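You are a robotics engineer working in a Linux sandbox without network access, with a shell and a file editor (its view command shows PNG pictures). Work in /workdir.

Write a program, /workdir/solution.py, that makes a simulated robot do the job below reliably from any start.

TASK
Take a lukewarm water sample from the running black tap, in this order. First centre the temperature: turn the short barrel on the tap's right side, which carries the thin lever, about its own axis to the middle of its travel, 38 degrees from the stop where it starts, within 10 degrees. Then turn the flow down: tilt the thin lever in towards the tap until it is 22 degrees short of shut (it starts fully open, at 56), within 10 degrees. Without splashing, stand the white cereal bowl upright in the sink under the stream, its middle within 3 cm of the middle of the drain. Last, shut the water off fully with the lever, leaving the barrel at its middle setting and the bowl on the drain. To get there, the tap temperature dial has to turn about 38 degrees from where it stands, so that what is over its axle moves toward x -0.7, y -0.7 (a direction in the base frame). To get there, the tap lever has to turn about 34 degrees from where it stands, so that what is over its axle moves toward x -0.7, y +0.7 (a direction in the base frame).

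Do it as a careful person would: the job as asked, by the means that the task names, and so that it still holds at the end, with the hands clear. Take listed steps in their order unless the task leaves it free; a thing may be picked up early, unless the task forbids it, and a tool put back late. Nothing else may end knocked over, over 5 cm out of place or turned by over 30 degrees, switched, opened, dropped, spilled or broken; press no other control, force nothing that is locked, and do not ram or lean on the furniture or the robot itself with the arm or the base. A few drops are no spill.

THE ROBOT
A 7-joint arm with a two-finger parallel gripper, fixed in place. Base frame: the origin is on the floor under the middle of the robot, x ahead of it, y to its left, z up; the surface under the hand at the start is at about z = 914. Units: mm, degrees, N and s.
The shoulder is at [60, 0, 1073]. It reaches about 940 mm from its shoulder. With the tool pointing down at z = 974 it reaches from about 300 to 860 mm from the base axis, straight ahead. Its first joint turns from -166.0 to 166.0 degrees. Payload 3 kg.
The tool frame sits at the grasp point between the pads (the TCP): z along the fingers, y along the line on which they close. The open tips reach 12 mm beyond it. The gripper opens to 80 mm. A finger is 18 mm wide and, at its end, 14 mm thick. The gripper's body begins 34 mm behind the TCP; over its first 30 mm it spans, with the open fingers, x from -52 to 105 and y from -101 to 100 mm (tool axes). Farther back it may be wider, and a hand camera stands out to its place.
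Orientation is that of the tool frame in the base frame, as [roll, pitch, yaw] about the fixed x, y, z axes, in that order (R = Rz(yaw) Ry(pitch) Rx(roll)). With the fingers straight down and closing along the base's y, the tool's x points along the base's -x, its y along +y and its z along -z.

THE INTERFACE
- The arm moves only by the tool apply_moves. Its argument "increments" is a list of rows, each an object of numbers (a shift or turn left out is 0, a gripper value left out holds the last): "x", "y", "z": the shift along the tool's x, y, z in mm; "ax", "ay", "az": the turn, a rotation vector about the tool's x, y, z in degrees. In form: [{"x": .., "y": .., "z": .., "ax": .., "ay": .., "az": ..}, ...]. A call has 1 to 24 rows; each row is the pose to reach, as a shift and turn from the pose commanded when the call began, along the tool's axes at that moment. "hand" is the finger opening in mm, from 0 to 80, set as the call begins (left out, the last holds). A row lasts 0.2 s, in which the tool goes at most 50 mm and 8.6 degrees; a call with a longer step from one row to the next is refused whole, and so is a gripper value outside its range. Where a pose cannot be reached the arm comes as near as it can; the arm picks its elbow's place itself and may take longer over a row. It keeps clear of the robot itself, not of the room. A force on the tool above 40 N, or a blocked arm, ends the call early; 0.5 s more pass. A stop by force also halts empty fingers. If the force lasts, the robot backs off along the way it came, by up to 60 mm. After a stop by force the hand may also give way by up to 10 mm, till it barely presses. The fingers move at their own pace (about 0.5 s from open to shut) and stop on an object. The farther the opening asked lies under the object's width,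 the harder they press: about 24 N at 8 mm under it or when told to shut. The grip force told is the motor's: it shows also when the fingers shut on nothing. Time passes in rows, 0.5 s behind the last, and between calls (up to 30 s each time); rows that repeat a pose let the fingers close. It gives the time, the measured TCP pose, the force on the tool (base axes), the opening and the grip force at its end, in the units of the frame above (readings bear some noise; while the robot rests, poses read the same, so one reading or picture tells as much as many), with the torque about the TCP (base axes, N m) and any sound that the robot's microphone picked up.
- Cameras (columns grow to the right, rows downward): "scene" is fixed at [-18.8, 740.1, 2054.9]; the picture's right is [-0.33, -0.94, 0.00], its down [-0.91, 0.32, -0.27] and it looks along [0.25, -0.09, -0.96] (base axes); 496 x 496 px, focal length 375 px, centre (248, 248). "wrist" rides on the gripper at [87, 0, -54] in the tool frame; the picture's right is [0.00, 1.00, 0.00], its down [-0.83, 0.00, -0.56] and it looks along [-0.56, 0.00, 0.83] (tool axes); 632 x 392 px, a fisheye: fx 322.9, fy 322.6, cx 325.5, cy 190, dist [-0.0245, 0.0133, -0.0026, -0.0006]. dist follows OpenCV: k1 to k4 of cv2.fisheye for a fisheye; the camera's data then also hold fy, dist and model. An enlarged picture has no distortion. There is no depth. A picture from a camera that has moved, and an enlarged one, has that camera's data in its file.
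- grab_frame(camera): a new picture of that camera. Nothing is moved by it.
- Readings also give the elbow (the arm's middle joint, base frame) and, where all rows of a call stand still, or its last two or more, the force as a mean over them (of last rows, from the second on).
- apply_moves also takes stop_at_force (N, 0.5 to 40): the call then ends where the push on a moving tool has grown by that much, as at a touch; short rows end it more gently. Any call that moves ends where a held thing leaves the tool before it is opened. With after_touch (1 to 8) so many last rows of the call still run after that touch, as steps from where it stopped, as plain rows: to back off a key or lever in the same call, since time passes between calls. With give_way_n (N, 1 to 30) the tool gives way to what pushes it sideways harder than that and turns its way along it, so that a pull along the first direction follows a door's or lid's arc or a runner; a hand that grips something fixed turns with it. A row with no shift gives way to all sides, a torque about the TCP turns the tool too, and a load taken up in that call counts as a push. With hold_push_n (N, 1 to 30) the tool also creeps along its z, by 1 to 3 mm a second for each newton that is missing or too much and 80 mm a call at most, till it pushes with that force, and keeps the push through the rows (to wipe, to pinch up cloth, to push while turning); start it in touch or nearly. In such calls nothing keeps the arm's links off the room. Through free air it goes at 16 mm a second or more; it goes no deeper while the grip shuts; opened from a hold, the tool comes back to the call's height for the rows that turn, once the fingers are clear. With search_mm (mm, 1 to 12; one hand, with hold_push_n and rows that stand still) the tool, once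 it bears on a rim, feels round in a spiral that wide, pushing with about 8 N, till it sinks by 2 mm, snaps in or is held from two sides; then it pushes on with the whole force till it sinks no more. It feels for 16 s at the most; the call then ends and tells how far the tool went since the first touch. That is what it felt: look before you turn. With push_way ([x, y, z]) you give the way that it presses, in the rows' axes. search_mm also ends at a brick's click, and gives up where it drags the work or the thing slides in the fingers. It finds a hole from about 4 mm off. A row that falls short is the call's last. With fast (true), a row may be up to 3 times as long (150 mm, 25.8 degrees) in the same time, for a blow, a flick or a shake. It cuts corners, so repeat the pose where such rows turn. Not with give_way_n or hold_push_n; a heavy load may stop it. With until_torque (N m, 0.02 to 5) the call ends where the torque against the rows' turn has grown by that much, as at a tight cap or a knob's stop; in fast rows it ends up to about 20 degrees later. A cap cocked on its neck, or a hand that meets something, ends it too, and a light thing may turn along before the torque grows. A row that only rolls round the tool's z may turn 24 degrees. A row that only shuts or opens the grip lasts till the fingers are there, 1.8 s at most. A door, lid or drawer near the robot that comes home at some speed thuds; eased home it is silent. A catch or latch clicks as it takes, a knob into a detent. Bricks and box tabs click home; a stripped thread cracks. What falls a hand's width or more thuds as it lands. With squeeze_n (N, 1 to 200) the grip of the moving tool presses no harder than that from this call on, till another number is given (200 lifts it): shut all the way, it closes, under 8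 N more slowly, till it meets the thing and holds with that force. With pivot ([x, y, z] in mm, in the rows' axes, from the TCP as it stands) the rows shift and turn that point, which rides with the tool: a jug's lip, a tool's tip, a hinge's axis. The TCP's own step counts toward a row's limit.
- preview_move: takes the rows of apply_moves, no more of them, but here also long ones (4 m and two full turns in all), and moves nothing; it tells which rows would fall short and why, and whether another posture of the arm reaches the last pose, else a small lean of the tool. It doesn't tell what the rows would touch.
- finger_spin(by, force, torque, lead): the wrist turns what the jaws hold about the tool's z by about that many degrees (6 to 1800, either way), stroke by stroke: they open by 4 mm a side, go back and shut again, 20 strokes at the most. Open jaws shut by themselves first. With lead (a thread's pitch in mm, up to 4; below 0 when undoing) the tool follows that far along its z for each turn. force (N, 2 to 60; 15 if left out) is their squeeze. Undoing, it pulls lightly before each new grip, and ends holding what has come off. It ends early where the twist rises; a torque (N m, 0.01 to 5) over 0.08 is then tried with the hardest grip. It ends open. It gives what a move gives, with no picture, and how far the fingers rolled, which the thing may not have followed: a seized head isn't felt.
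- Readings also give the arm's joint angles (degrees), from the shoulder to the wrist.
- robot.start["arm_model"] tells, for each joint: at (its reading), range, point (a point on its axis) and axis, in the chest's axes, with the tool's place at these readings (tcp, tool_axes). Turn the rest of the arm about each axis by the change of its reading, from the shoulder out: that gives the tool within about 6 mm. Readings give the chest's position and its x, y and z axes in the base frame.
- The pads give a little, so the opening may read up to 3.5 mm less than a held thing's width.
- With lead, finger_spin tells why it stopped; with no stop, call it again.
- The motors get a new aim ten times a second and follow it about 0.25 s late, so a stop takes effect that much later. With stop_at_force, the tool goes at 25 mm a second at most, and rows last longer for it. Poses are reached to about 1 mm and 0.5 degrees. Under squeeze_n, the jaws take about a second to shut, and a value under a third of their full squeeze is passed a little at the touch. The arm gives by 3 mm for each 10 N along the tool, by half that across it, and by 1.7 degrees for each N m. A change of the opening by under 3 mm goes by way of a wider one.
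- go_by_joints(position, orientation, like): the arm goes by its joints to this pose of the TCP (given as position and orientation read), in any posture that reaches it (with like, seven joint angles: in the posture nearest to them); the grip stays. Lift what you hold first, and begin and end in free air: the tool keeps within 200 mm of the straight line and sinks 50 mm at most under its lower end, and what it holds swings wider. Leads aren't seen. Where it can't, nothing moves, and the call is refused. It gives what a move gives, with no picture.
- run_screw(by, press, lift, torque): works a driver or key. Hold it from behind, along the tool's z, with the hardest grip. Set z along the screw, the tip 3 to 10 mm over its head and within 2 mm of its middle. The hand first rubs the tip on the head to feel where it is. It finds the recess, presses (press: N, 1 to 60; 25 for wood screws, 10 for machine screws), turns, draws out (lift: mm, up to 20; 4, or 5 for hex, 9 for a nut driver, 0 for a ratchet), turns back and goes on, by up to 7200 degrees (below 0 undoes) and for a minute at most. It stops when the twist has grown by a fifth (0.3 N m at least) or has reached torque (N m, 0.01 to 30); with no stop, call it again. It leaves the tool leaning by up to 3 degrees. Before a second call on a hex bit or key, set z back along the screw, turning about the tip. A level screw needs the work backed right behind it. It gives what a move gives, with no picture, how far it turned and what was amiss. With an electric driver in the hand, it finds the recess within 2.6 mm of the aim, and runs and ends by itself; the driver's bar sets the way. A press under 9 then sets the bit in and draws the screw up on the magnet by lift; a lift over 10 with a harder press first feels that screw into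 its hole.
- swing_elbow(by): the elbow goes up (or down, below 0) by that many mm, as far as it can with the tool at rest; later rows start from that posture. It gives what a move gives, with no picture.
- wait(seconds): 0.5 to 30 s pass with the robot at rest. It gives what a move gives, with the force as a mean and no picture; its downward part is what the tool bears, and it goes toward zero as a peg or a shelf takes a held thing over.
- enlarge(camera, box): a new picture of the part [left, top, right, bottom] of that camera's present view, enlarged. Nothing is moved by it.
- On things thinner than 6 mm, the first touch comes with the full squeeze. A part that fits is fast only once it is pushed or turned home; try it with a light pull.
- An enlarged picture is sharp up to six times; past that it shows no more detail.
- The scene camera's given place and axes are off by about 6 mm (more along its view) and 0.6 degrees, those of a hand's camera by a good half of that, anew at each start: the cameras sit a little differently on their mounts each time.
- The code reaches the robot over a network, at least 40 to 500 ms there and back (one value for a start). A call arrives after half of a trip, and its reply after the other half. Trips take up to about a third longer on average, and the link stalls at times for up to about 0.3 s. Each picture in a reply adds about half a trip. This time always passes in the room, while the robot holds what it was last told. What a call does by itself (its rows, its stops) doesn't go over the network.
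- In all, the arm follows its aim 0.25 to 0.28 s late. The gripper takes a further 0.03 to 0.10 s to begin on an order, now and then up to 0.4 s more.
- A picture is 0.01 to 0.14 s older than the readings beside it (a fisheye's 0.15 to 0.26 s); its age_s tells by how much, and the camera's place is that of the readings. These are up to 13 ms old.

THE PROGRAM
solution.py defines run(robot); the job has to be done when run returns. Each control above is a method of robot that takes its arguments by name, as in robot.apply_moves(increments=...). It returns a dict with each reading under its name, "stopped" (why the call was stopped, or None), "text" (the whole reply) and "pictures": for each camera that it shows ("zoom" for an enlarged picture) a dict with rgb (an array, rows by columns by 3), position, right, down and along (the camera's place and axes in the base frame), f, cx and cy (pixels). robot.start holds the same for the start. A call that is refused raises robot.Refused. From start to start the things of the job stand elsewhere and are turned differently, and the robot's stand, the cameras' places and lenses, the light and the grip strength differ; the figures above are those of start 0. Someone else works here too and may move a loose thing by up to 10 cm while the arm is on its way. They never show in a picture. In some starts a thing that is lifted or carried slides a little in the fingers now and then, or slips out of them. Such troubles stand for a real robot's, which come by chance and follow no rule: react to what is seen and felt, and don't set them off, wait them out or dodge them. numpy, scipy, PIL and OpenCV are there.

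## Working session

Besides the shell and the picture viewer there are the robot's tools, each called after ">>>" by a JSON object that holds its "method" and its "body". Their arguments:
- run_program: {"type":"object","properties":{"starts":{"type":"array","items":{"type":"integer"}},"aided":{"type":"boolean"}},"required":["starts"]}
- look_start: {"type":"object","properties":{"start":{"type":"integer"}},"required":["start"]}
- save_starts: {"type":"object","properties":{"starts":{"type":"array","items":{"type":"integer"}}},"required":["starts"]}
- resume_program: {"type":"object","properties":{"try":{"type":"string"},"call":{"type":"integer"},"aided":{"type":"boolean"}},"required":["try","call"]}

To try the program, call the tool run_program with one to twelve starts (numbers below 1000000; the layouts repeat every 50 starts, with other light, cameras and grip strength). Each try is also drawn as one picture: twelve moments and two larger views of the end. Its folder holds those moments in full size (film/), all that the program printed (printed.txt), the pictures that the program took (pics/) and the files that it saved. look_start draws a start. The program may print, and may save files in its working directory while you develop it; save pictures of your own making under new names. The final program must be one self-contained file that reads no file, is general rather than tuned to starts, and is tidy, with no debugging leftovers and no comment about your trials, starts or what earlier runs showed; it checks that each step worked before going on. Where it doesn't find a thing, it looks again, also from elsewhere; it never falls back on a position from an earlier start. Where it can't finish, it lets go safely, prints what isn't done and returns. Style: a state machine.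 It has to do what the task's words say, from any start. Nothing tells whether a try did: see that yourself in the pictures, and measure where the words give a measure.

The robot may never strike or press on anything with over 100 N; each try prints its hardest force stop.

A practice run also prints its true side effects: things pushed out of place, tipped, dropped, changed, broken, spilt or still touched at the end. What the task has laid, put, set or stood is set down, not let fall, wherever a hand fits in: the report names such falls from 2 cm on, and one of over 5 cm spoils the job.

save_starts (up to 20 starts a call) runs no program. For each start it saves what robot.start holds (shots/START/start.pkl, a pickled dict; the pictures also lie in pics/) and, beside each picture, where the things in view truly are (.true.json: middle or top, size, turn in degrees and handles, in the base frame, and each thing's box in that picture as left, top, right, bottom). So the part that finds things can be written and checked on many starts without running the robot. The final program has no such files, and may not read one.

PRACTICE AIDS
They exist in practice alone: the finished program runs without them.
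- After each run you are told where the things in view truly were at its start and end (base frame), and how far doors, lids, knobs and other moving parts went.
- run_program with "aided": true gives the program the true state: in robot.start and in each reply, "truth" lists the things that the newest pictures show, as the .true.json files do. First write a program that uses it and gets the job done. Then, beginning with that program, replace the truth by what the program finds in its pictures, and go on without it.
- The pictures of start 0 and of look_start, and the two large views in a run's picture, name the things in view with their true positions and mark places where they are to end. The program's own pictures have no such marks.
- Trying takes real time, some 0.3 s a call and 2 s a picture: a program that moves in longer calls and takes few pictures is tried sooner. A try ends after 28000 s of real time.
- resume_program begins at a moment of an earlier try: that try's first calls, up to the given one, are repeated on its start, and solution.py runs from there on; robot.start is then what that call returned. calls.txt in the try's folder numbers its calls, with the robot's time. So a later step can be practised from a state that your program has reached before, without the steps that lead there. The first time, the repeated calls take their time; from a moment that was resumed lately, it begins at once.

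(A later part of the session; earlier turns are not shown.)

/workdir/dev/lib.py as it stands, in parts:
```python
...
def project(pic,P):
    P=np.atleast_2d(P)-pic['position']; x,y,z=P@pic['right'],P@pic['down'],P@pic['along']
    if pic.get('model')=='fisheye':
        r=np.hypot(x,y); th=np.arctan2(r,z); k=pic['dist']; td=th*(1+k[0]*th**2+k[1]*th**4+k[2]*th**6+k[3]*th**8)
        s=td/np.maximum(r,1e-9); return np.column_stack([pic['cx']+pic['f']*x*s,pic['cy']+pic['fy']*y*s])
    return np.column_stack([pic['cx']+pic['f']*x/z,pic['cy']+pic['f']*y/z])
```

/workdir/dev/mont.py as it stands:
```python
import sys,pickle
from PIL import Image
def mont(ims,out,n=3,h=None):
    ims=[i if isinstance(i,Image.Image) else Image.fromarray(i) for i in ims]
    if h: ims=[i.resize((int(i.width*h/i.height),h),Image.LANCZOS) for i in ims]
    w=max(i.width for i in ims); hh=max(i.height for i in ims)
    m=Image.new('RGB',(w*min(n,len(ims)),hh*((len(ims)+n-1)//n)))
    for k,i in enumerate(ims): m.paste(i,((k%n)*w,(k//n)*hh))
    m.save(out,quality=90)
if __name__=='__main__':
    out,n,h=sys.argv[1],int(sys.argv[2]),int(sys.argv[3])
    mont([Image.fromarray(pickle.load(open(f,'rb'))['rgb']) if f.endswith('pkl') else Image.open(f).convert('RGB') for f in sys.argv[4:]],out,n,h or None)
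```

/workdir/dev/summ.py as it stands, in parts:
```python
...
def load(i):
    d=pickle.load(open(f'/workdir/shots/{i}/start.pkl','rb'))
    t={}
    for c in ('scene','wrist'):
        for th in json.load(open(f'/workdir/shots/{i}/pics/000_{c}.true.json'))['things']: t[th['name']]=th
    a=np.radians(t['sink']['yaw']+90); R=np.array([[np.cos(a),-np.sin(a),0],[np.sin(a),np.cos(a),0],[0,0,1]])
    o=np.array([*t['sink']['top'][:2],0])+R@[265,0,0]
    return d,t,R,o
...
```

>>> {"method": "run_program", "body": {"starts": [6,4], "aided": true}}

```text
start 6: the program ran to its end; ended at 107 s after 65 calls; force stops 0; side effects: none; picture: runs/012_start6/film.png
truly, at the start (base frame, mm): tap temperature dial middle [402.0, 807.0, 975.0], turned to 0.0 degrees (shut 0.0, open 75.0); tap lever middle [424.0, 785.0, 1003.0], turned to 56.0 degrees (shut 0.0, open 56.0); cereal bowl middle [625.0, 207.0, 948.0], turned 45.0 degrees; sink top [169.0, 665.0, 695.0], turned -45.0 degrees; sprayer trigger middle [565.0, 610.0, 1032.0], slid to -0.0 (shut 0.0, open 5.0); side sprayer middle [586.0, 641.0, 999.0], turned -45.0 degrees; flip lid middle [755.0, 374.0, 1085.0], turned to 112.0 degrees (shut 0.0, open 125.0); dish soap bottle middle [744.0, 362.0, 992.0], turned -45.0 degrees
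truly, at the end (base frame, mm): tap temperature dial middle [402.0, 807.0, 975.0], turned to 37.8 degrees (shut 0.0, open 75.0); tap lever middle [386.0, 786.0, 1009.0], turned to 0.2 degrees (shut 0.0, open 56.0); cereal bowl middle [241.0, 736.0, 719.0], turned 20.0 degrees; sink top [169.0, 665.0, 695.0], turned -45.0 degrees; sprayer trigger middle [565.0, 610.0, 1032.0], slid to -0.0 (shut 0.0, open 5.0); side sprayer middle [586.0, 641.0, 999.0], turned -45.0 degrees; flip lid middle [755.0, 374.0, 1085.0], turned to 112.0 degrees (shut 0.0, open 125.0); hand-written notice middle [425.0, 890.0, 1157.0], turned -45.0 degrees
truly, parts that move: tap temperature dial turns from 0 (shut) to 75 (open) degrees: 0 at the start, 0 to 38.4 on the way, 37.8 at the end; tap lever turns from 0 (shut) to 56 (open) degrees: 56 at the start, 0.2 to 56 on the way, 0.2 at the end; sprayer trigger slides from 0 (shut) to 5 (open) mm: -0 at the start, -0 to -0 on the way, -0 at the end; flip lid turns from 0 (shut) to 125 (open) degrees: 112 at the start, 112 to 112 on the way, 112 at the end; soap pump slides from 0 (shut) to 14 (open) mm: -0 at the start, -0 to -0 on the way, -0 at the end; sash window slides from 0 (shut) to 380 (open) mm: -0 at the start, -0 to -0 on the way, -0 at the end
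mv t 42.6 err [ 2.  -1.3 -0.1] 0.2 F [2.2, -5.3, -0.5] T [-0.05, -0.08, -0.05] op 11.1 13.9 q [53, 42, 17, 82, -9, 16, -72] []
    1d t 48.2 [21.0, 37.9] [-266. -646.  948.] 0 True {}
    S t 50.3 [21.0, 37.9] [-266. -646.  948.] 0 True {}
over t 53.6 err [ 0.8  2.2 -2. ] 0.3 F [0.4, -0.4, -0.3] T [0.03, -0.02, 0.02] op 40.0 0.1 q [42, -14, -24, 130, -6, 44, -112] []
    H t 53.6 [21.0, 37.9] [-266. -646.  948.] 0 True {}
    P t 55.2 [21.0, 37.9] [-266. -646.  948.] 0 True {}
shut t 58.8 err [ 0.3 -0.3 -0.3] 0.3 F [-0.5, -0.1, 0.5] T [0.01, -0.05, 0.03] op 11.7 23.5 q [42, 2, -25, 141, 6, 18, -122] []
lift t 60.6 err [ 0.2 -0.3  0.1] 0.4 F [0.1, 0.6, -4.3] T [-0.15, 0.16, -0.01] op 11.7 23.0 q [42, -2, -25, 140, 1, 23, -118] []
    L t 60.6 [21.0, 37.9] [-264. -647.  977.] 1 True {}
low t 69.2 err [ 0.8 -1.1  0.5] 0.2 F [1.1, -0.3, -3.8] T [-0.09, 0.23, -0.02] op 11.6 23.2 q [66, 38, 26, 105, -48, 51, 10] []
    M t 69.2 [21.0, 37.9] [-269.   -2.  813.] 1 True {}
under t 71.5 err [ 1.2 -0.2  0.7] 0.2 F [-0.3, -0.8, -4.6] T [-0.06, 0.27, -0.03] op 11.6 23.0 q [68, 57, 21, 81, -50, 52, 1] []
    U t 71.5 [21.0, 37.9] [-165.   -0.  749.] 1 True {}
STOP stopped in row 9: the force on the tool changed by as much as was asked; the commanded pose now lies on the row's line, as far along as the tool got
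down t 75.0 err [0. 0. 0.] 0.0 F [1.2, 0.0, -2.8] T [-0.1, 0.22, 0.0] op 11.6 22.8 q [69, 60, 20, 79, -50, 51, 2] []
[ 0.38136047 -0.48803009  0.9       ]
    T t 75.0 [21.0, 37.9] [-165.   -0.  720.] 0 True {}
open t 76.9 err [0.  0.  0.1] 0.1 F [0.4, 0.7, 0.3] T [-0.03, 0.02, -0.01] op 29.8 0.0 q [69, 60, 20, 79, -50, 51, 2] []
    O t 76.9 [21.0, 37.9] [-164.   -1.  719.] 4 True {}
    V t 79.0 [21.0, 37.9] [-164.   -1.  719.] 4 True {}
    W t 80.8 [21.0, 37.9] [-164.   -1.  719.] 4 True {}
    X t 83.7 [21.0, 37.9] [-164.   -1.  719.] 4 True {}
    2a t 87.0 [21.0, 37.9] [-164.   -1.  719.] 4 True {}
shut t 92.1 err [ 0.1  1.  -1.1] 0.2 F [0.4, -0.8, -1.0] T [0.0, -0.03, -0.02] op 11.3 13.6 q [50, 43, 20, 82, -14, 16, -70] []
STOP stopped in row 12: the force on the tool changed by as much as was asked; the commanded pose now lies on the row's line, as far along as the tool got
mv t 95.4 err [0. 0. 0.] 0.0 F [0.1, 0.4, -0.7] T [0.09, 0.0, 0.06] op 11.3 14.0 q [52, 44, 19, 80, -15, 17, -68] []
    2d t 100.7 [0.2, 37.8] [-164.   -1.  719.] 4 True {}
    Y t 104.2 [0.2, 37.8] [-164.   -1.  719.] 4 True {}
    Z t 106.9 [0.2, 37.8] [-164.   -1.  719.] 4 True {}

start 4: the program ran to its end; ended at 101 s after 65 calls; force stops 0; side effects: none; picture: runs/012_start4/film.png
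truly, at the start (base frame, mm): tap temperature dial middle [948.0, -120.0, 975.0], turned to 0.0 degrees (shut 0.0, open 75.0); tap lever middle [926.0, -141.0, 1003.0], turned to 56.0 degrees (shut 0.0, open 56.0); cereal bowl middle [342.0, -218.0, 948.0], turned 53.0 degrees; sink top [806.0, 113.0, 695.0], turned -135.0 degrees; flip lid middle [636.0, -352.0, 1085.0], turned to 112.0 degrees (shut 0.0, open 125.0); sprayer trigger middle [751.0, -283.0, 1032.0], slid to -0.0 (shut 0.0, open 5.0); dish soap bottle middle [624.0, -340.0, 992.0], turned -135.0 degrees; side sprayer middle [782.0, -303.0, 999.0], turned -135.0 degrees; arrow card middle [564.0, -476.0, 1402.0], turned 135.0 degrees; vase middle [648.0, -454.0, 1442.0], turned -139.0 degrees
truly, at the end (base frame, mm): tap temperature dial middle [948.0, -120.0, 975.0], turned to 37.7 degrees (shut 0.0, open 75.0); tap lever middle [928.0, -103.0, 1009.0], turned to 0.0 degrees (shut 0.0, open 56.0); cereal bowl middle [877.0, 42.0, 719.0], turned 130.0 degrees; sink top [806.0, 113.0, 695.0], turned -135.0 degrees; sprayer trigger middle [751.0, -283.0, 1032.0], slid to -0.0 (shut 0.0, open 5.0); flip lid middle [636.0, -352.0, 1085.0], turned to 112.0 degrees (shut 0.0, open 125.0); side sprayer middle [782.0, -303.0, 999.0], turned -135.0 degrees; dish soap bottle middle [624.0, -340.0, 992.0], turned -135.0 degrees; hand-written notice middle [1031.0, -142.0, 1157.0], turned -135.0 degrees
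truly, parts that move: tap temperature dial turns from 0 (shut) to 75 (open) degrees: 0 at the start, 0 to 38.5 on the way, 37.7 at the end; tap lever turns from 0 (shut) to 56 (open) degrees: 56 at the start, -0 to 56 on the way, 0 at the end; flip lid turns from 0 (shut) to 125 (open) degrees: 112 at the start, 112 to 112 on the way, 112 at the end; sprayer trigger slides from 0 (shut) to 5 (open) mm: -0 at the start, -0 to -0 on the way, -0 at the end; soap pump slides from 0 (shut) to 14 (open) mm: -0 at the start, -0 to -0 on the way, -0 at the end; sash window slides from 0 (shut) to 380 (open) mm: -0 at the start, -0 to -0 on the way, -0 at the end
[]
mv t 39.6 err [-1.4 -2.  -0.2] 0.4 F [-4.7, -3.4, -0.4] T [-0.02, 0.15, -0.06] op 11.2 16.1 q [-26, 49, 27, 72, -49, 26, -29] []
    1d t 45.0 [21.0, 37.7] [-359. -562.  948.] 0 True {}
    S t 47.0 [21.0, 37.7] [-359. -562.  948.] 0 True {}
over t 49.4 err [-0.2  1.   1.4] 0.2 F [-0.4, 1.2, -0.6] T [0.0, -0.01, -0.04] op 40.2 0.0 q [-32, -29, 11, 136, -10, 84, 16] []
    H t 49.4 [21.0, 37.7] [-359. -562.  948.] 0 True {}
    P t 50.9 [21.0, 37.7] [-359. -562.  948.] 0 True {}
shut t 54.3 err [-0.1  0.6 -0.5] 0.2 F [0.4, -1.2, 0.1] T [0.06, 0.0, 0.07] op 11.5 28.8 q [-32, -17, 12, 152, -14, 57, 24] []
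lift t 56.1 err [-0.3  0.8  0.5] 0.5 F [-0.5, 0.2, -3.1] T [0.19, -0.1, 0.01] op 11.5 29.2 q [-33, -21, 13, 151, -12, 62, 21] []
    L t 56.1 [21.0, 37.7] [-360. -564.  979.] 1 True {}
low t 63.1 err [-0.1 -0.8  0. ] 0.2 F [1.0, 0.0, -3.1] T [0.15, 0.17, 0.0] op 11.5 29.5 q [1, 49, 20, 85, -44, 56, -1] []
    M t 63.1 [21.0, 37.7] [-268.   -1.  814.] 0 True {}
under t 65.2 err [-1.4 -2.   0. ] 0.1 F [0.0, 0.5, -3.6] T [0.19, 0.17, 0.02] op 11.5 28.8 q [0, 66, 17, 62, -43, 56, -11] []
    U t 65.2 [21.0, 37.7] [-165.   -2.  749.] 0 True {}
STOP stopped in row 8: the force on the tool changed by as much as was asked; the commanded pose now lies on the row's line, as far along as the tool got
down t 68.4 err [0. 0. 0.] 0.0 F [-0.5, -0.8, -4.6] T [0.19, 0.23, -0.06] op 11.5 28.6 q [1, 70, 16, 58, -43, 56, -11] []
[-0.56487524 -1.06283747  2.        ]
    T t 68.4 [21.0, 37.7] [-165.    1.  721.] 0 True {}
open t 70.2 err [0.9 0.2 0.1] 0.0 F [-0.5, -0.4, 0.0] T [-0.04, 0.0, 0.05] op 30.6 0.2 q [1, 71, 16, 58, -43, 56, -12] []
    O t 70.2 [21.0, 37.7] [-165.   -0.  719.] 4 True {}
    V t 72.1 [21.0, 37.7] [-165.   -0.  719.] 4 True {}
    W t 73.8 [21.0, 37.7] [-165.   -0.  719.] 4 True {}
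    X t 77.0 [21.0, 37.7] [-165.   -0.  719.] 4 True {}
    2a t 80.2 [21.0, 37.7] [-165.   -0.  719.] 4 True {}
shut t 85.3 err [0.4 1.4 0.3] 0.3 F [-0.7, 0.2, 0.3] T [-0.04, -0.01, 0.02] op 11.0 13.0 q [-20, 47, 18, 74, -39, 22, -34] []
STOP stopped in row 12: the force on the tool changed by as much as was asked; the commanded pose now lies on the row's line, as far along as the tool got
mv t 88.4 err [0. 0. 0.] 0.0 F [0.3, -2.4, -0.9] T [0.0, -0.03, -0.03] op 11.0 15.1 q [-18, 49, 17, 69, -38, 26, -34] []
    2d t 93.6 [0.0, 37.7] [-165.   -0.  719.] 4 True {}
    Y t 97.5 [0.0, 37.7] [-165.   -0.  719.] 4 True {}
    Z t 100.7 [0.0, 37.7] [-165.   -0.  719.] 4 True {}
```

```bash
cd /workdir; python3 dev/mont.py dev/a.jpg 4 310 runs/012_start6/w{A,B,C,D,0a,0d,1d,H,P,L,M,U,O,V,W,X,2a,2d,Y,Z}.pkl; head -20 runs/012_start6/printed.txt
```

```text
A t 3.2 err [-0.  -0.1  0.4] 0.3 F [0.2, 0.5, -0.7] T [0.0, 0.0, -0.01] op 79.9 0.0 q [68, -41, -10, 139, 2, 61, -22] []
    A t 3.2 [56.0, 0.0] [-266. -646.  948.] 0 True {}
B t 5.8 err [-0.4  3.1 -1.2] 0.1 F [-0.7, 1.3, 0.3] T [0.03, 0.02, -0.02] op 79.9 0.1 q [60, -13, 22, 122, -10, 49, 38] []
    B t 5.8 [56.0, 0.0] [-266. -646.  948.] 0 True {}
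C t 8.9 err [-1.6  1.3 -0.2] 0.1 F [1.2, 0.4, 0.6] T [0.04, 0.01, -0.01] op 79.9 0.0 q [60, 13, 22, 119, -32, 50, -10] []
    C t 8.9 [56.0, 0.0] [-266. -646.  948.] 0 True {}
D t 12.4 err [0.5 0.8 0.5] 0.4 F [-0.5, -0.6, -0.3] T [-0.02, -0.03, 0.01] op 79.9 0.1 q [51, 12, 14, 122, 10, 8, -16] []
    D t 12.4 [56.0, 0.0] [-266. -646.  948.] 0 True {}
    0a t 16.5 [56.0, 0.0] [-266. -646.  948.] 0 True {}
shut t 21.3 err [-1.  -1.4  0.7] 0.5 F [0.0, 3.0, 3.6] T [0.06, 0.0, -0.06] op 10.9 13.6 q [46, 49, 25, 74, -18, 19, -100] []
mv t 24.5 err [-0.3 -0.   0.9] 0.3 F [-1.4, 1.1, 1.6] T [-0.02, -0.06, -0.03] op 11.0 13.4 q [50, 44, 18, 82, -7, 15, -77] []
    0d t 29.7 [56.0, 37.6] [-266. -646.  948.] 0 True {}
    1a t 33.0 [56.0, 37.6] [-266. -646.  948.] 0 True {}
shut t 39.5 err [-0.7  0.2  0.3] 0.2 F [-0.3, -0.8, -0.5] T [0.0, -0.05, 0.0] op 11.0 13.8 q [50, 44, 19, 82, -8, 14, -76] []
mv t 42.6 err [ 2.  -1.3 -0.1] 0.2 F [2.2, -5.3, -0.5] T [-0.05, -0.08, -0.05] op 11.1 13.9 q [53, 42, 17, 82, -9, 16, -72] []
    1d t 48.2 [21.0, 37.9] [-266. -646.  948.] 0 True {}
    S t 50.3 [21.0, 37.9] [-266. -646.  948.] 0 True {}
over t 53.6 err [ 0.8  2.2 -2. ] 0.3 F [0.4, -0.4, -0.3] T [0.03, -0.02, 0.02] op 40.0 0.1 q [42, -14, -24, 130, -6, 44, -112] []
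    H t 53.6 [21.0, 37.9] [-266. -646.  948.] 0 True {}
    P t 55.2 [21.0, 37.9] [-266. -646.  948.] 0 True {}
```

View /workdir/dev/a.jpg

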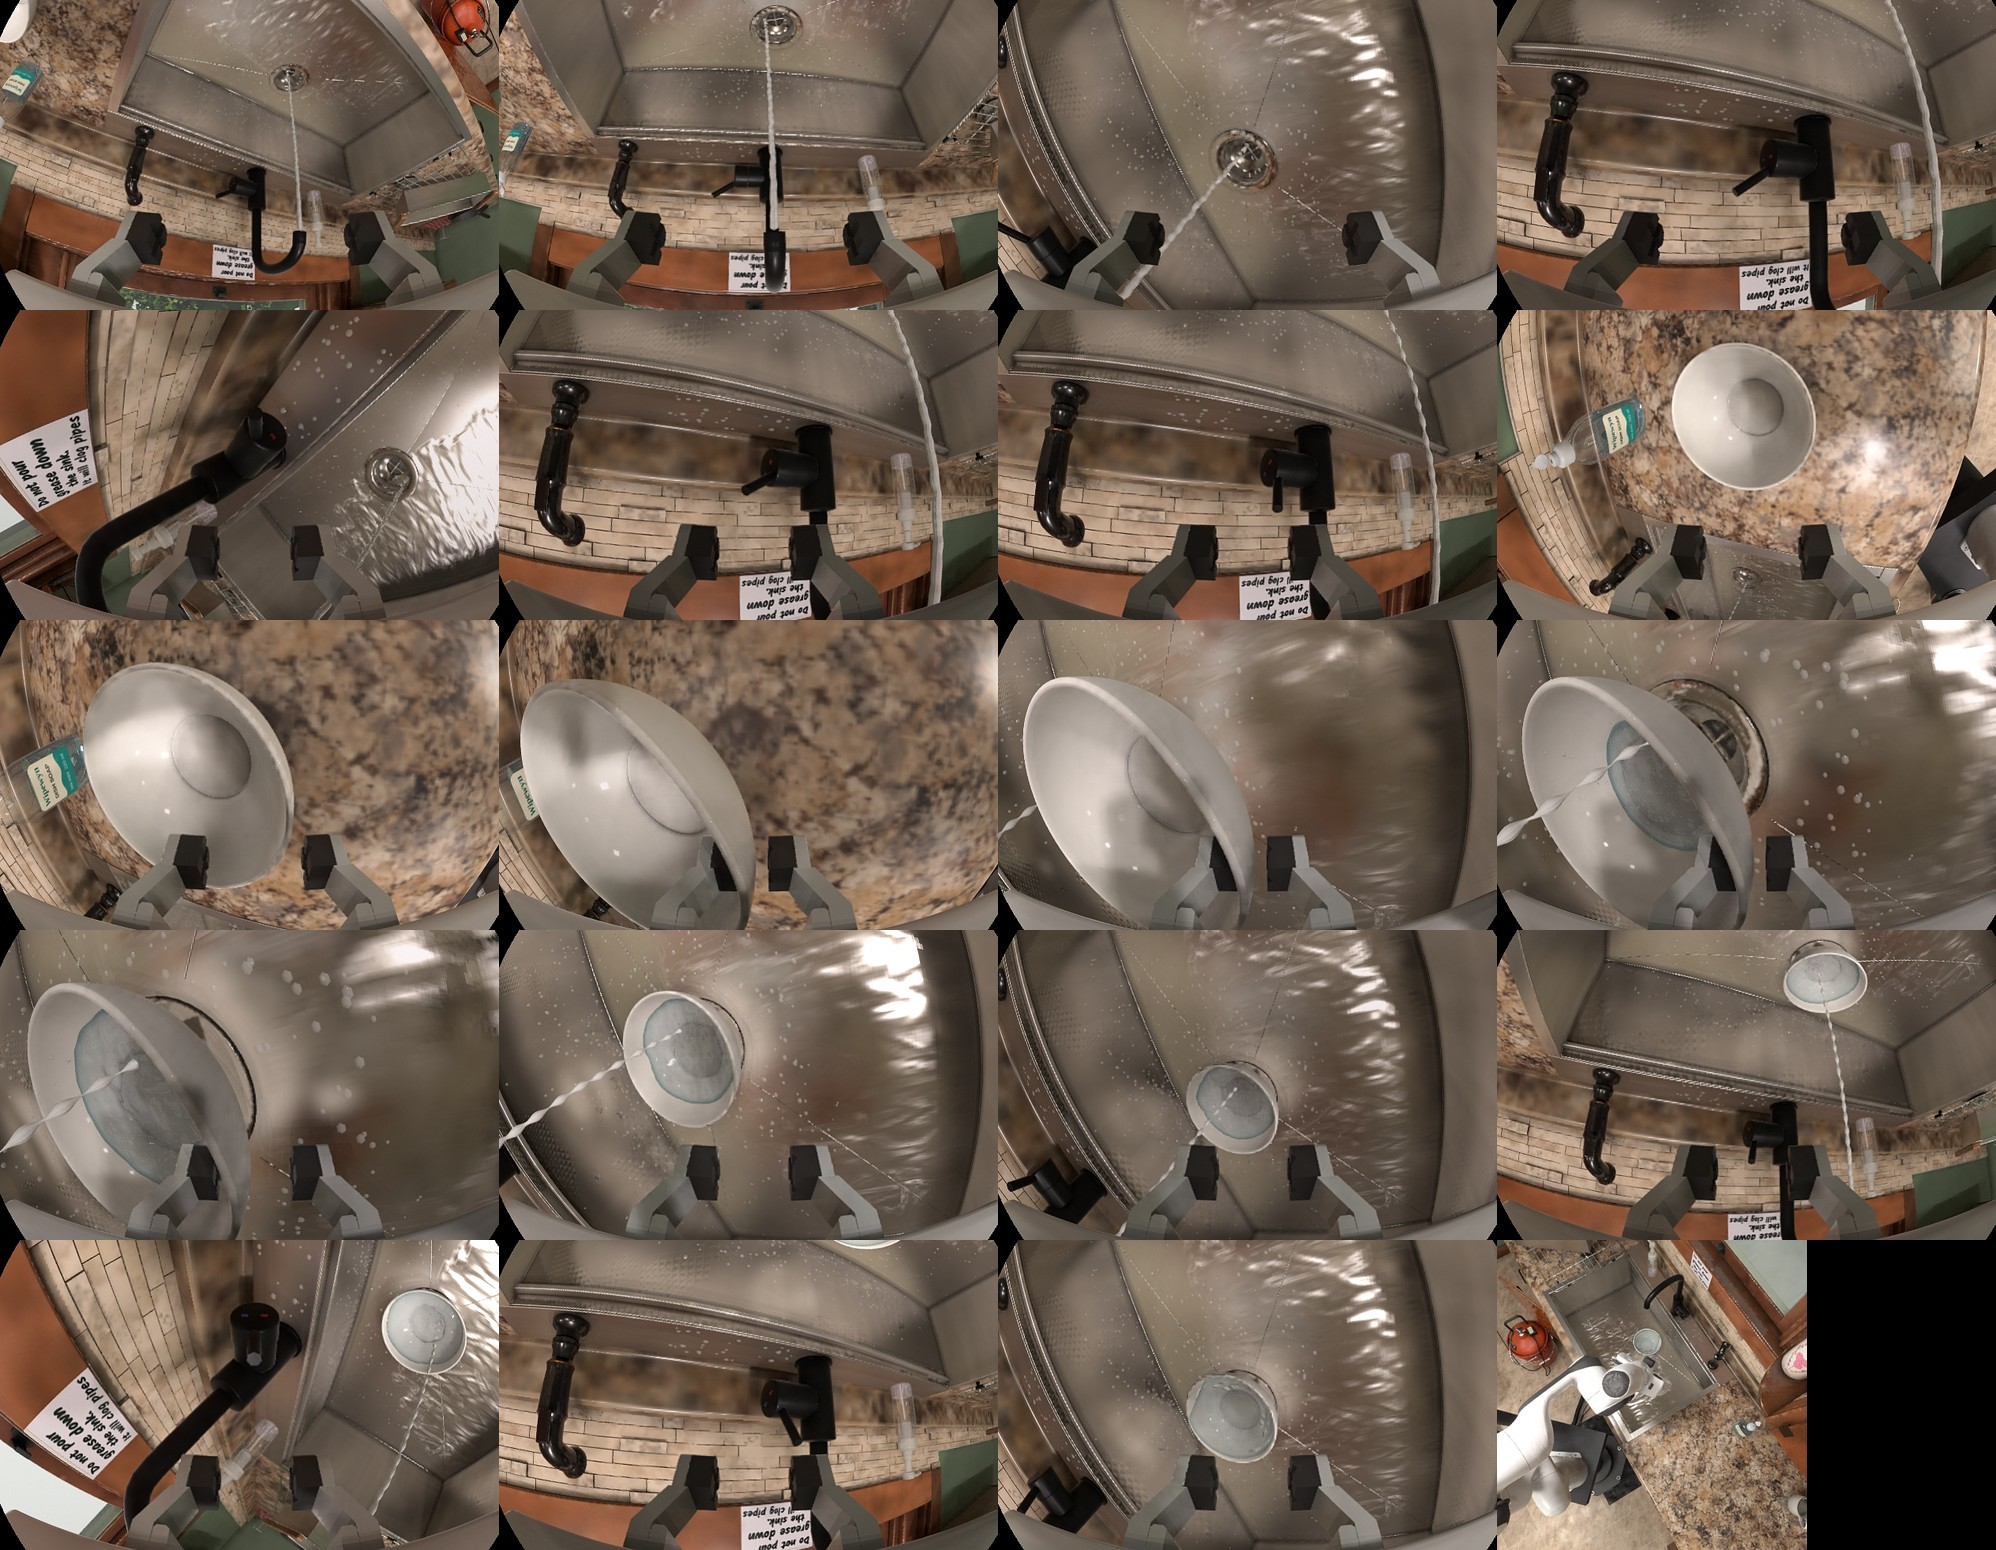

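```bash
cd /workdir; cut -c1-150 runs/012_start6/calls.txt | sed -n 38,66p; ls -l --time-style=full-iso runs/012_start6/{wA,wU,wZ}.pkl runs/012_start6/film.png runs/012_start4/{wA,wZ}.pkl runs/012_start4/film.png; cat > solution.py <<'E'
import pickle
def run(robot):
    for k in range(8):
        r=robot.wait(seconds=5 if k<6 else 30); p=robot.grab_frame(camera='wrist'); pickle.dump(p['pictures']['wrist'],open(f'f{k}.pkl','wb'))
        print(r['time'],r['text'][-80:],[t for t in p['truth'] if 'bowl' in t['name']])
E
```

```text
38 69.2 s apply_moves
39 69.3 s grab_frame
40 71.5 s apply_moves
41 71.6 s grab_frame
42 72.6 s apply_moves
43 75.0 s apply_moves
44 75.1 s grab_frame
45 76.9 s apply_moves
46 77.0 s grab_frame
47 79.0 s apply_moves
48 79.1 s grab_frame
49 80.8 s apply_moves
50 81.0 s grab_frame
51 83.7 s apply_moves
52 83.8 s grab_frame
53 87.0 s apply_moves
54 87.1 s grab_frame
55 88.4 s apply_moves
56 89.8 s apply_moves
57 92.1 s apply_moves
58 95.4 s apply_moves
59 96.9 s apply_moves
60 100.7 s apply_moves
61 100.9 s grab_frame
62 104.2 s apply_moves
63 104.4 s grab_frame
64 106.9 s apply_moves
65 107.1 s grab_frame
-rw-r--r-- 1 agent agent 1486241 1970-01-01 00:00:00.000000000 +0000 runs/012_start4/film.png
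-rw-r--r-- 1 agent agent  745947 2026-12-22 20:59:26.989231344 +0000 runs/012_start4/wA.pkl
-rw-r--r-- 1 agent agent  741456 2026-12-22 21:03:38.851883557 +0000 runs/012_start4/wZ.pkl
-rw-r--r-- 1 agent agent 1599965 1970-01-01 00:00:00.000000000 +0000 runs/012_start6/film.png
-rw-r--r-- 1 agent agent  745710 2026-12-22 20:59:31.447629036 +0000 runs/012_start6/wA.pkl
-rw-r--r-- 1 agent agent  746736 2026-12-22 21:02:03.063385110 +0000 runs/012_start6/wU.pkl
-rw-r--r-- 1 agent agent  741550 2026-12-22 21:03:55.921800595 +0000 runs/012_start6/wZ.pkl
```

>>> {"method": "resume_program", "body": {"try": "012_start6", "call": 47, "aided": true}}

```text
start 6: the program ran to its end; ended at 176 s after 16 calls; force stops 0; side effects: none; picture: runs/013_start6/film.png
truly, at the start (base frame, mm): tap temperature dial middle [402.0, 807.0, 975.0], turned to 0.0 degrees (shut 0.0, open 75.0); tap lever middle [424.0, 785.0, 1003.0], turned to 56.0 degrees (shut 0.0, open 56.0); cereal bowl middle [625.0, 207.0, 948.0], turned 45.0 degrees; sink top [169.0, 665.0, 695.0], turned -45.0 degrees; sprayer trigger middle [565.0, 610.0, 1032.0], slid to -0.0 (shut 0.0, open 5.0); side sprayer middle [586.0, 641.0, 999.0], turned -45.0 degrees; flip lid middle [755.0, 374.0, 1085.0], turned to 112.0 degrees (shut 0.0, open 125.0); dish soap bottle middle [744.0, 362.0, 992.0], turned -45.0 degrees
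truly, at the end (base frame, mm): tap temperature dial middle [402.0, 807.0, 975.0], turned to 37.9 degrees (shut 0.0, open 75.0); tap lever middle [395.0, 779.0, 1007.0], turned to 21.0 degrees (shut 0.0, open 56.0); cereal bowl middle [241.0, 736.0, 719.0], turned 20.0 degrees; sink top [169.0, 665.0, 695.0], turned -45.0 degrees; foam soap bottle middle [201.0, 1018.0, 992.0], turned -45.0 degrees; soap pump middle [198.0, 1020.0, 1092.0], slid to -0.0 (shut 0.0, open 14.0); sink stopper middle [-133.0, 1023.0, 924.0], turned -45.0 degrees
truly, parts that move: tap temperature dial turns from 0 (shut) to 75 (open) degrees: 0 at the start, 0 to 38.4 on the way, 37.9 at the end; tap lever turns from 0 (shut) to 56 (open) degrees: 56 at the start, 21 to 56 on the way, 21 at the end; sprayer trigger slides from 0 (shut) to 5 (open) mm: -0 at the start, -0 to -0 on the way, -0 at the end; flip lid turns from 0 (shut) to 125 (open) degrees: 112 at the start, 112 to 112 on the way, 112 at the end; soap pump slides from 0 (shut) to 14 (open) mm: -0 at the start, -0 to -0 on the way, -0 at the end; sash window slides from 0 (shut) to 380 (open) mm: -0 at the start, -0 to -0 on the way, -0 at the end
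84.6 0, -0.1, 1073.1]
chest axes: [[1.0, 0.0, 0.0], [0.0, 1.0, 0.0], [0.0, 0.0, 1.0]] [{'name': 'cereal bowl', 'centre': [241.0, 736.0, 719.0], 'size': [150.0, 148.0, 68.0], 'yaw': 20.0, 'tilt': 4, 'foot_top_z': [679.0, 759.0]}]
90.5 0, -0.1, 1073.1]
chest axes: [[1.0, 0.0, 0.0], [0.0, 1.0, 0.0], [0.0, 0.0, 1.0]] [{'name': 'cereal bowl', 'centre': [241.0, 736.0, 719.0], 'size': [150.0, 148.0, 68.0], 'yaw': 20.0, 'tilt': 4, 'foot_top_z': [679.0, 759.0]}]
96.4 0, -0.1, 1073.1]
chest axes: [[1.0, 0.0, 0.0], [0.0, 1.0, 0.0], [0.0, 0.0, 1.0]] [{'name': 'cereal bowl', 'centre': [241.0, 736.0, 719.0], 'size': [150.0, 148.0, 68.0], 'yaw': 20.0, 'tilt': 4, 'foot_top_z': [679.0, 759.0]}]
102.2 0, -0.1, 1073.1]
chest axes: [[1.0, 0.0, 0.0], [0.0, 1.0, 0.0], [0.0, 0.0, 1.0]] [{'name': 'cereal bowl', 'centre': [241.0, 736.0, 719.0], 'size': [150.0, 148.0, 68.0], 'yaw': 20.0, 'tilt': 4, 'foot_top_z': [679.0, 759.0]}]
108.1 0, -0.1, 1073.1]
chest axes: [[1.0, 0.0, 0.0], [0.0, 1.0, 0.0], [0.0, 0.0, 1.0]] [{'name': 'cereal bowl', 'centre': [241.0, 736.0, 719.0], 'size': [150.0, 148.0, 68.0], 'yaw': 20.0, 'tilt': 4, 'foot_top_z': [679.0, 759.0]}]
114.0 0, -0.1, 1073.1]
chest axes: [[1.0, 0.0, 0.0], [0.0, 1.0, 0.0], [0.0, 0.0, 1.0]] [{'name': 'cereal bowl', 'centre': [241.0, 736.0, 719.0], 'size': [150.0, 148.0, 68.0], 'yaw': 20.0, 'tilt': 4, 'foot_top_z': [679.0, 759.0]}]
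144.9 0, -0.1, 1073.1]
chest axes: [[1.0, 0.0, 0.0], [0.0, 1.0, 0.0], [0.0, 0.0, 1.0]] [{'name': 'cereal bowl', 'centre': [241.0, 736.0, 719.0], 'size': [150.0, 148.0, 68.0], 'yaw': 20.0, 'tilt': 4, 'foot_top_z': [679.0, 759.0]}]
175.7 0, -0.1, 1073.1]
chest axes: [[1.0, 0.0, 0.0], [0.0, 1.0, 0.0], [0.0, 0.0, 1.0]] [{'name': 'cereal bowl', 'centre': [241.0, 736.0, 719.0], 'size': [150.0, 148.0, 68.0], 'yaw': 20.0, 'tilt': 4, 'foot_top_z': [679.0, 759.0]}]
```

```bash
cd /workdir; ls runs | tail -2; python3 dev/mont.py dev/a.jpg 4 310 runs/013*/f?.pkl
```

```text
012_start6
013_start6
```

View /workdir/dev/a.jpg

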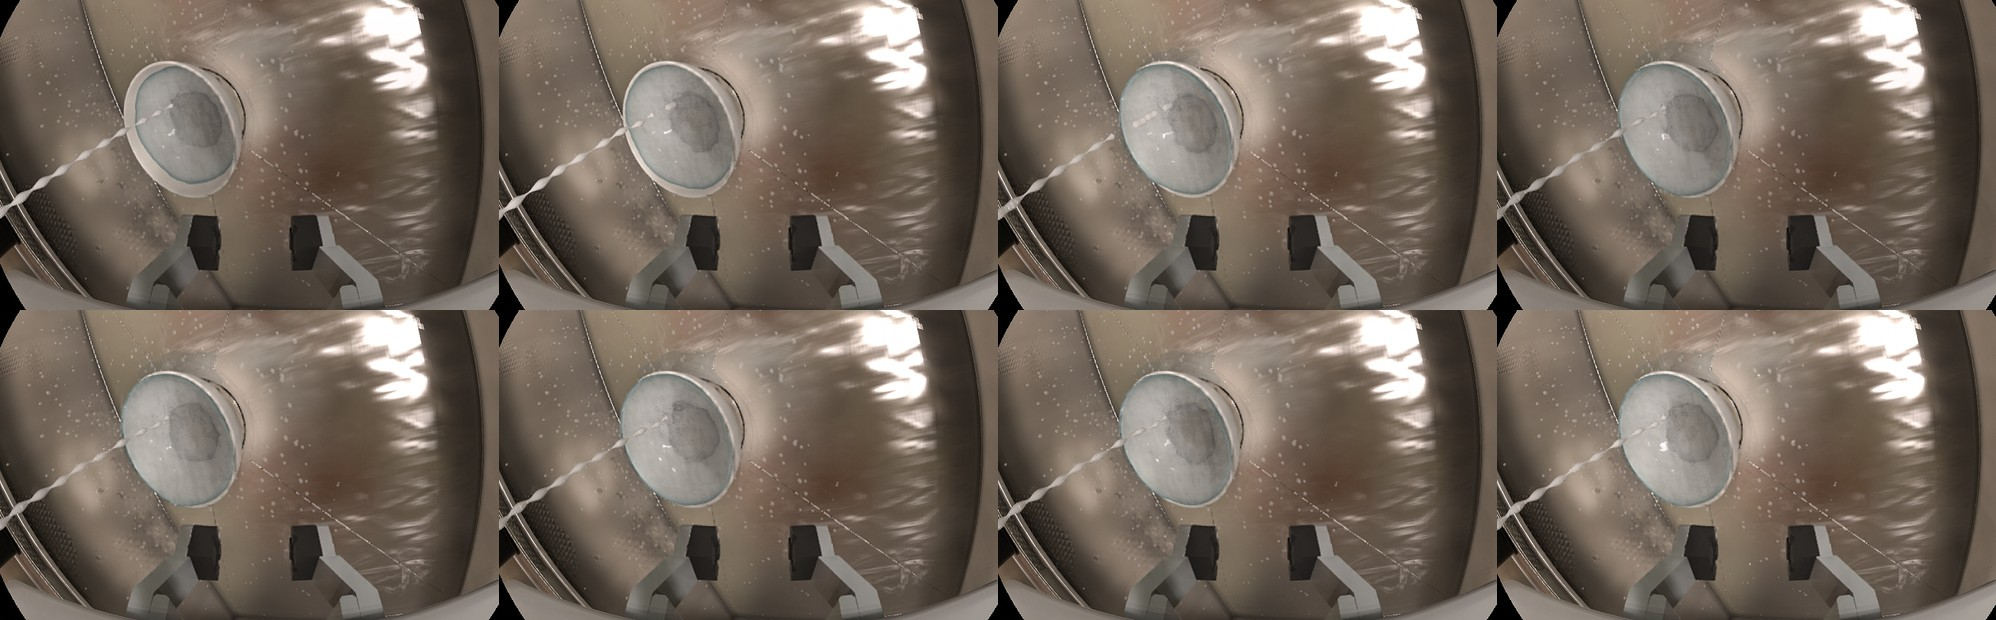

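```bash
cd /workdir; cat > dev/t1.py <<'E'
import sys; sys.path.insert(0,'dev')
from lib import *; from mont import mont
out=[]
for f in ['012_start6/wC','012_start4/wC','012_start6/wA','012_start4/wA','012_start6/w0a','012_start4/w0a','012_start6/wU','012_start4/wU']:
    p=pickle.load(open(f'runs/{f}.pkl','rb')); g=np.arange(-80,80,.4); U,V=np.meshgrid(g,g)
    P=np.column_stack([U.ravel()-165,V.ravel(),U.ravel()*0+695])@p['F'].T+p['o']; q=project(p,P).reshape(len(g),len(g),2).astype(np.float32)-.5
    im=cv2.remap(p['rgb'],q[...,0],q[...,1],cv2.INTER_CUBIC)
    for a in range(0,360,15): cv2.circle(im,(int(200+57/.4*np.cos(np.radians(a))),int(200+57/.4*np.sin(np.radians(a)))),1,(0,255,0),-1)
    out.append(im)
mont(out,'dev/a.jpg',4)
E
python3 dev/t1.py
```

```text
(no output)
```

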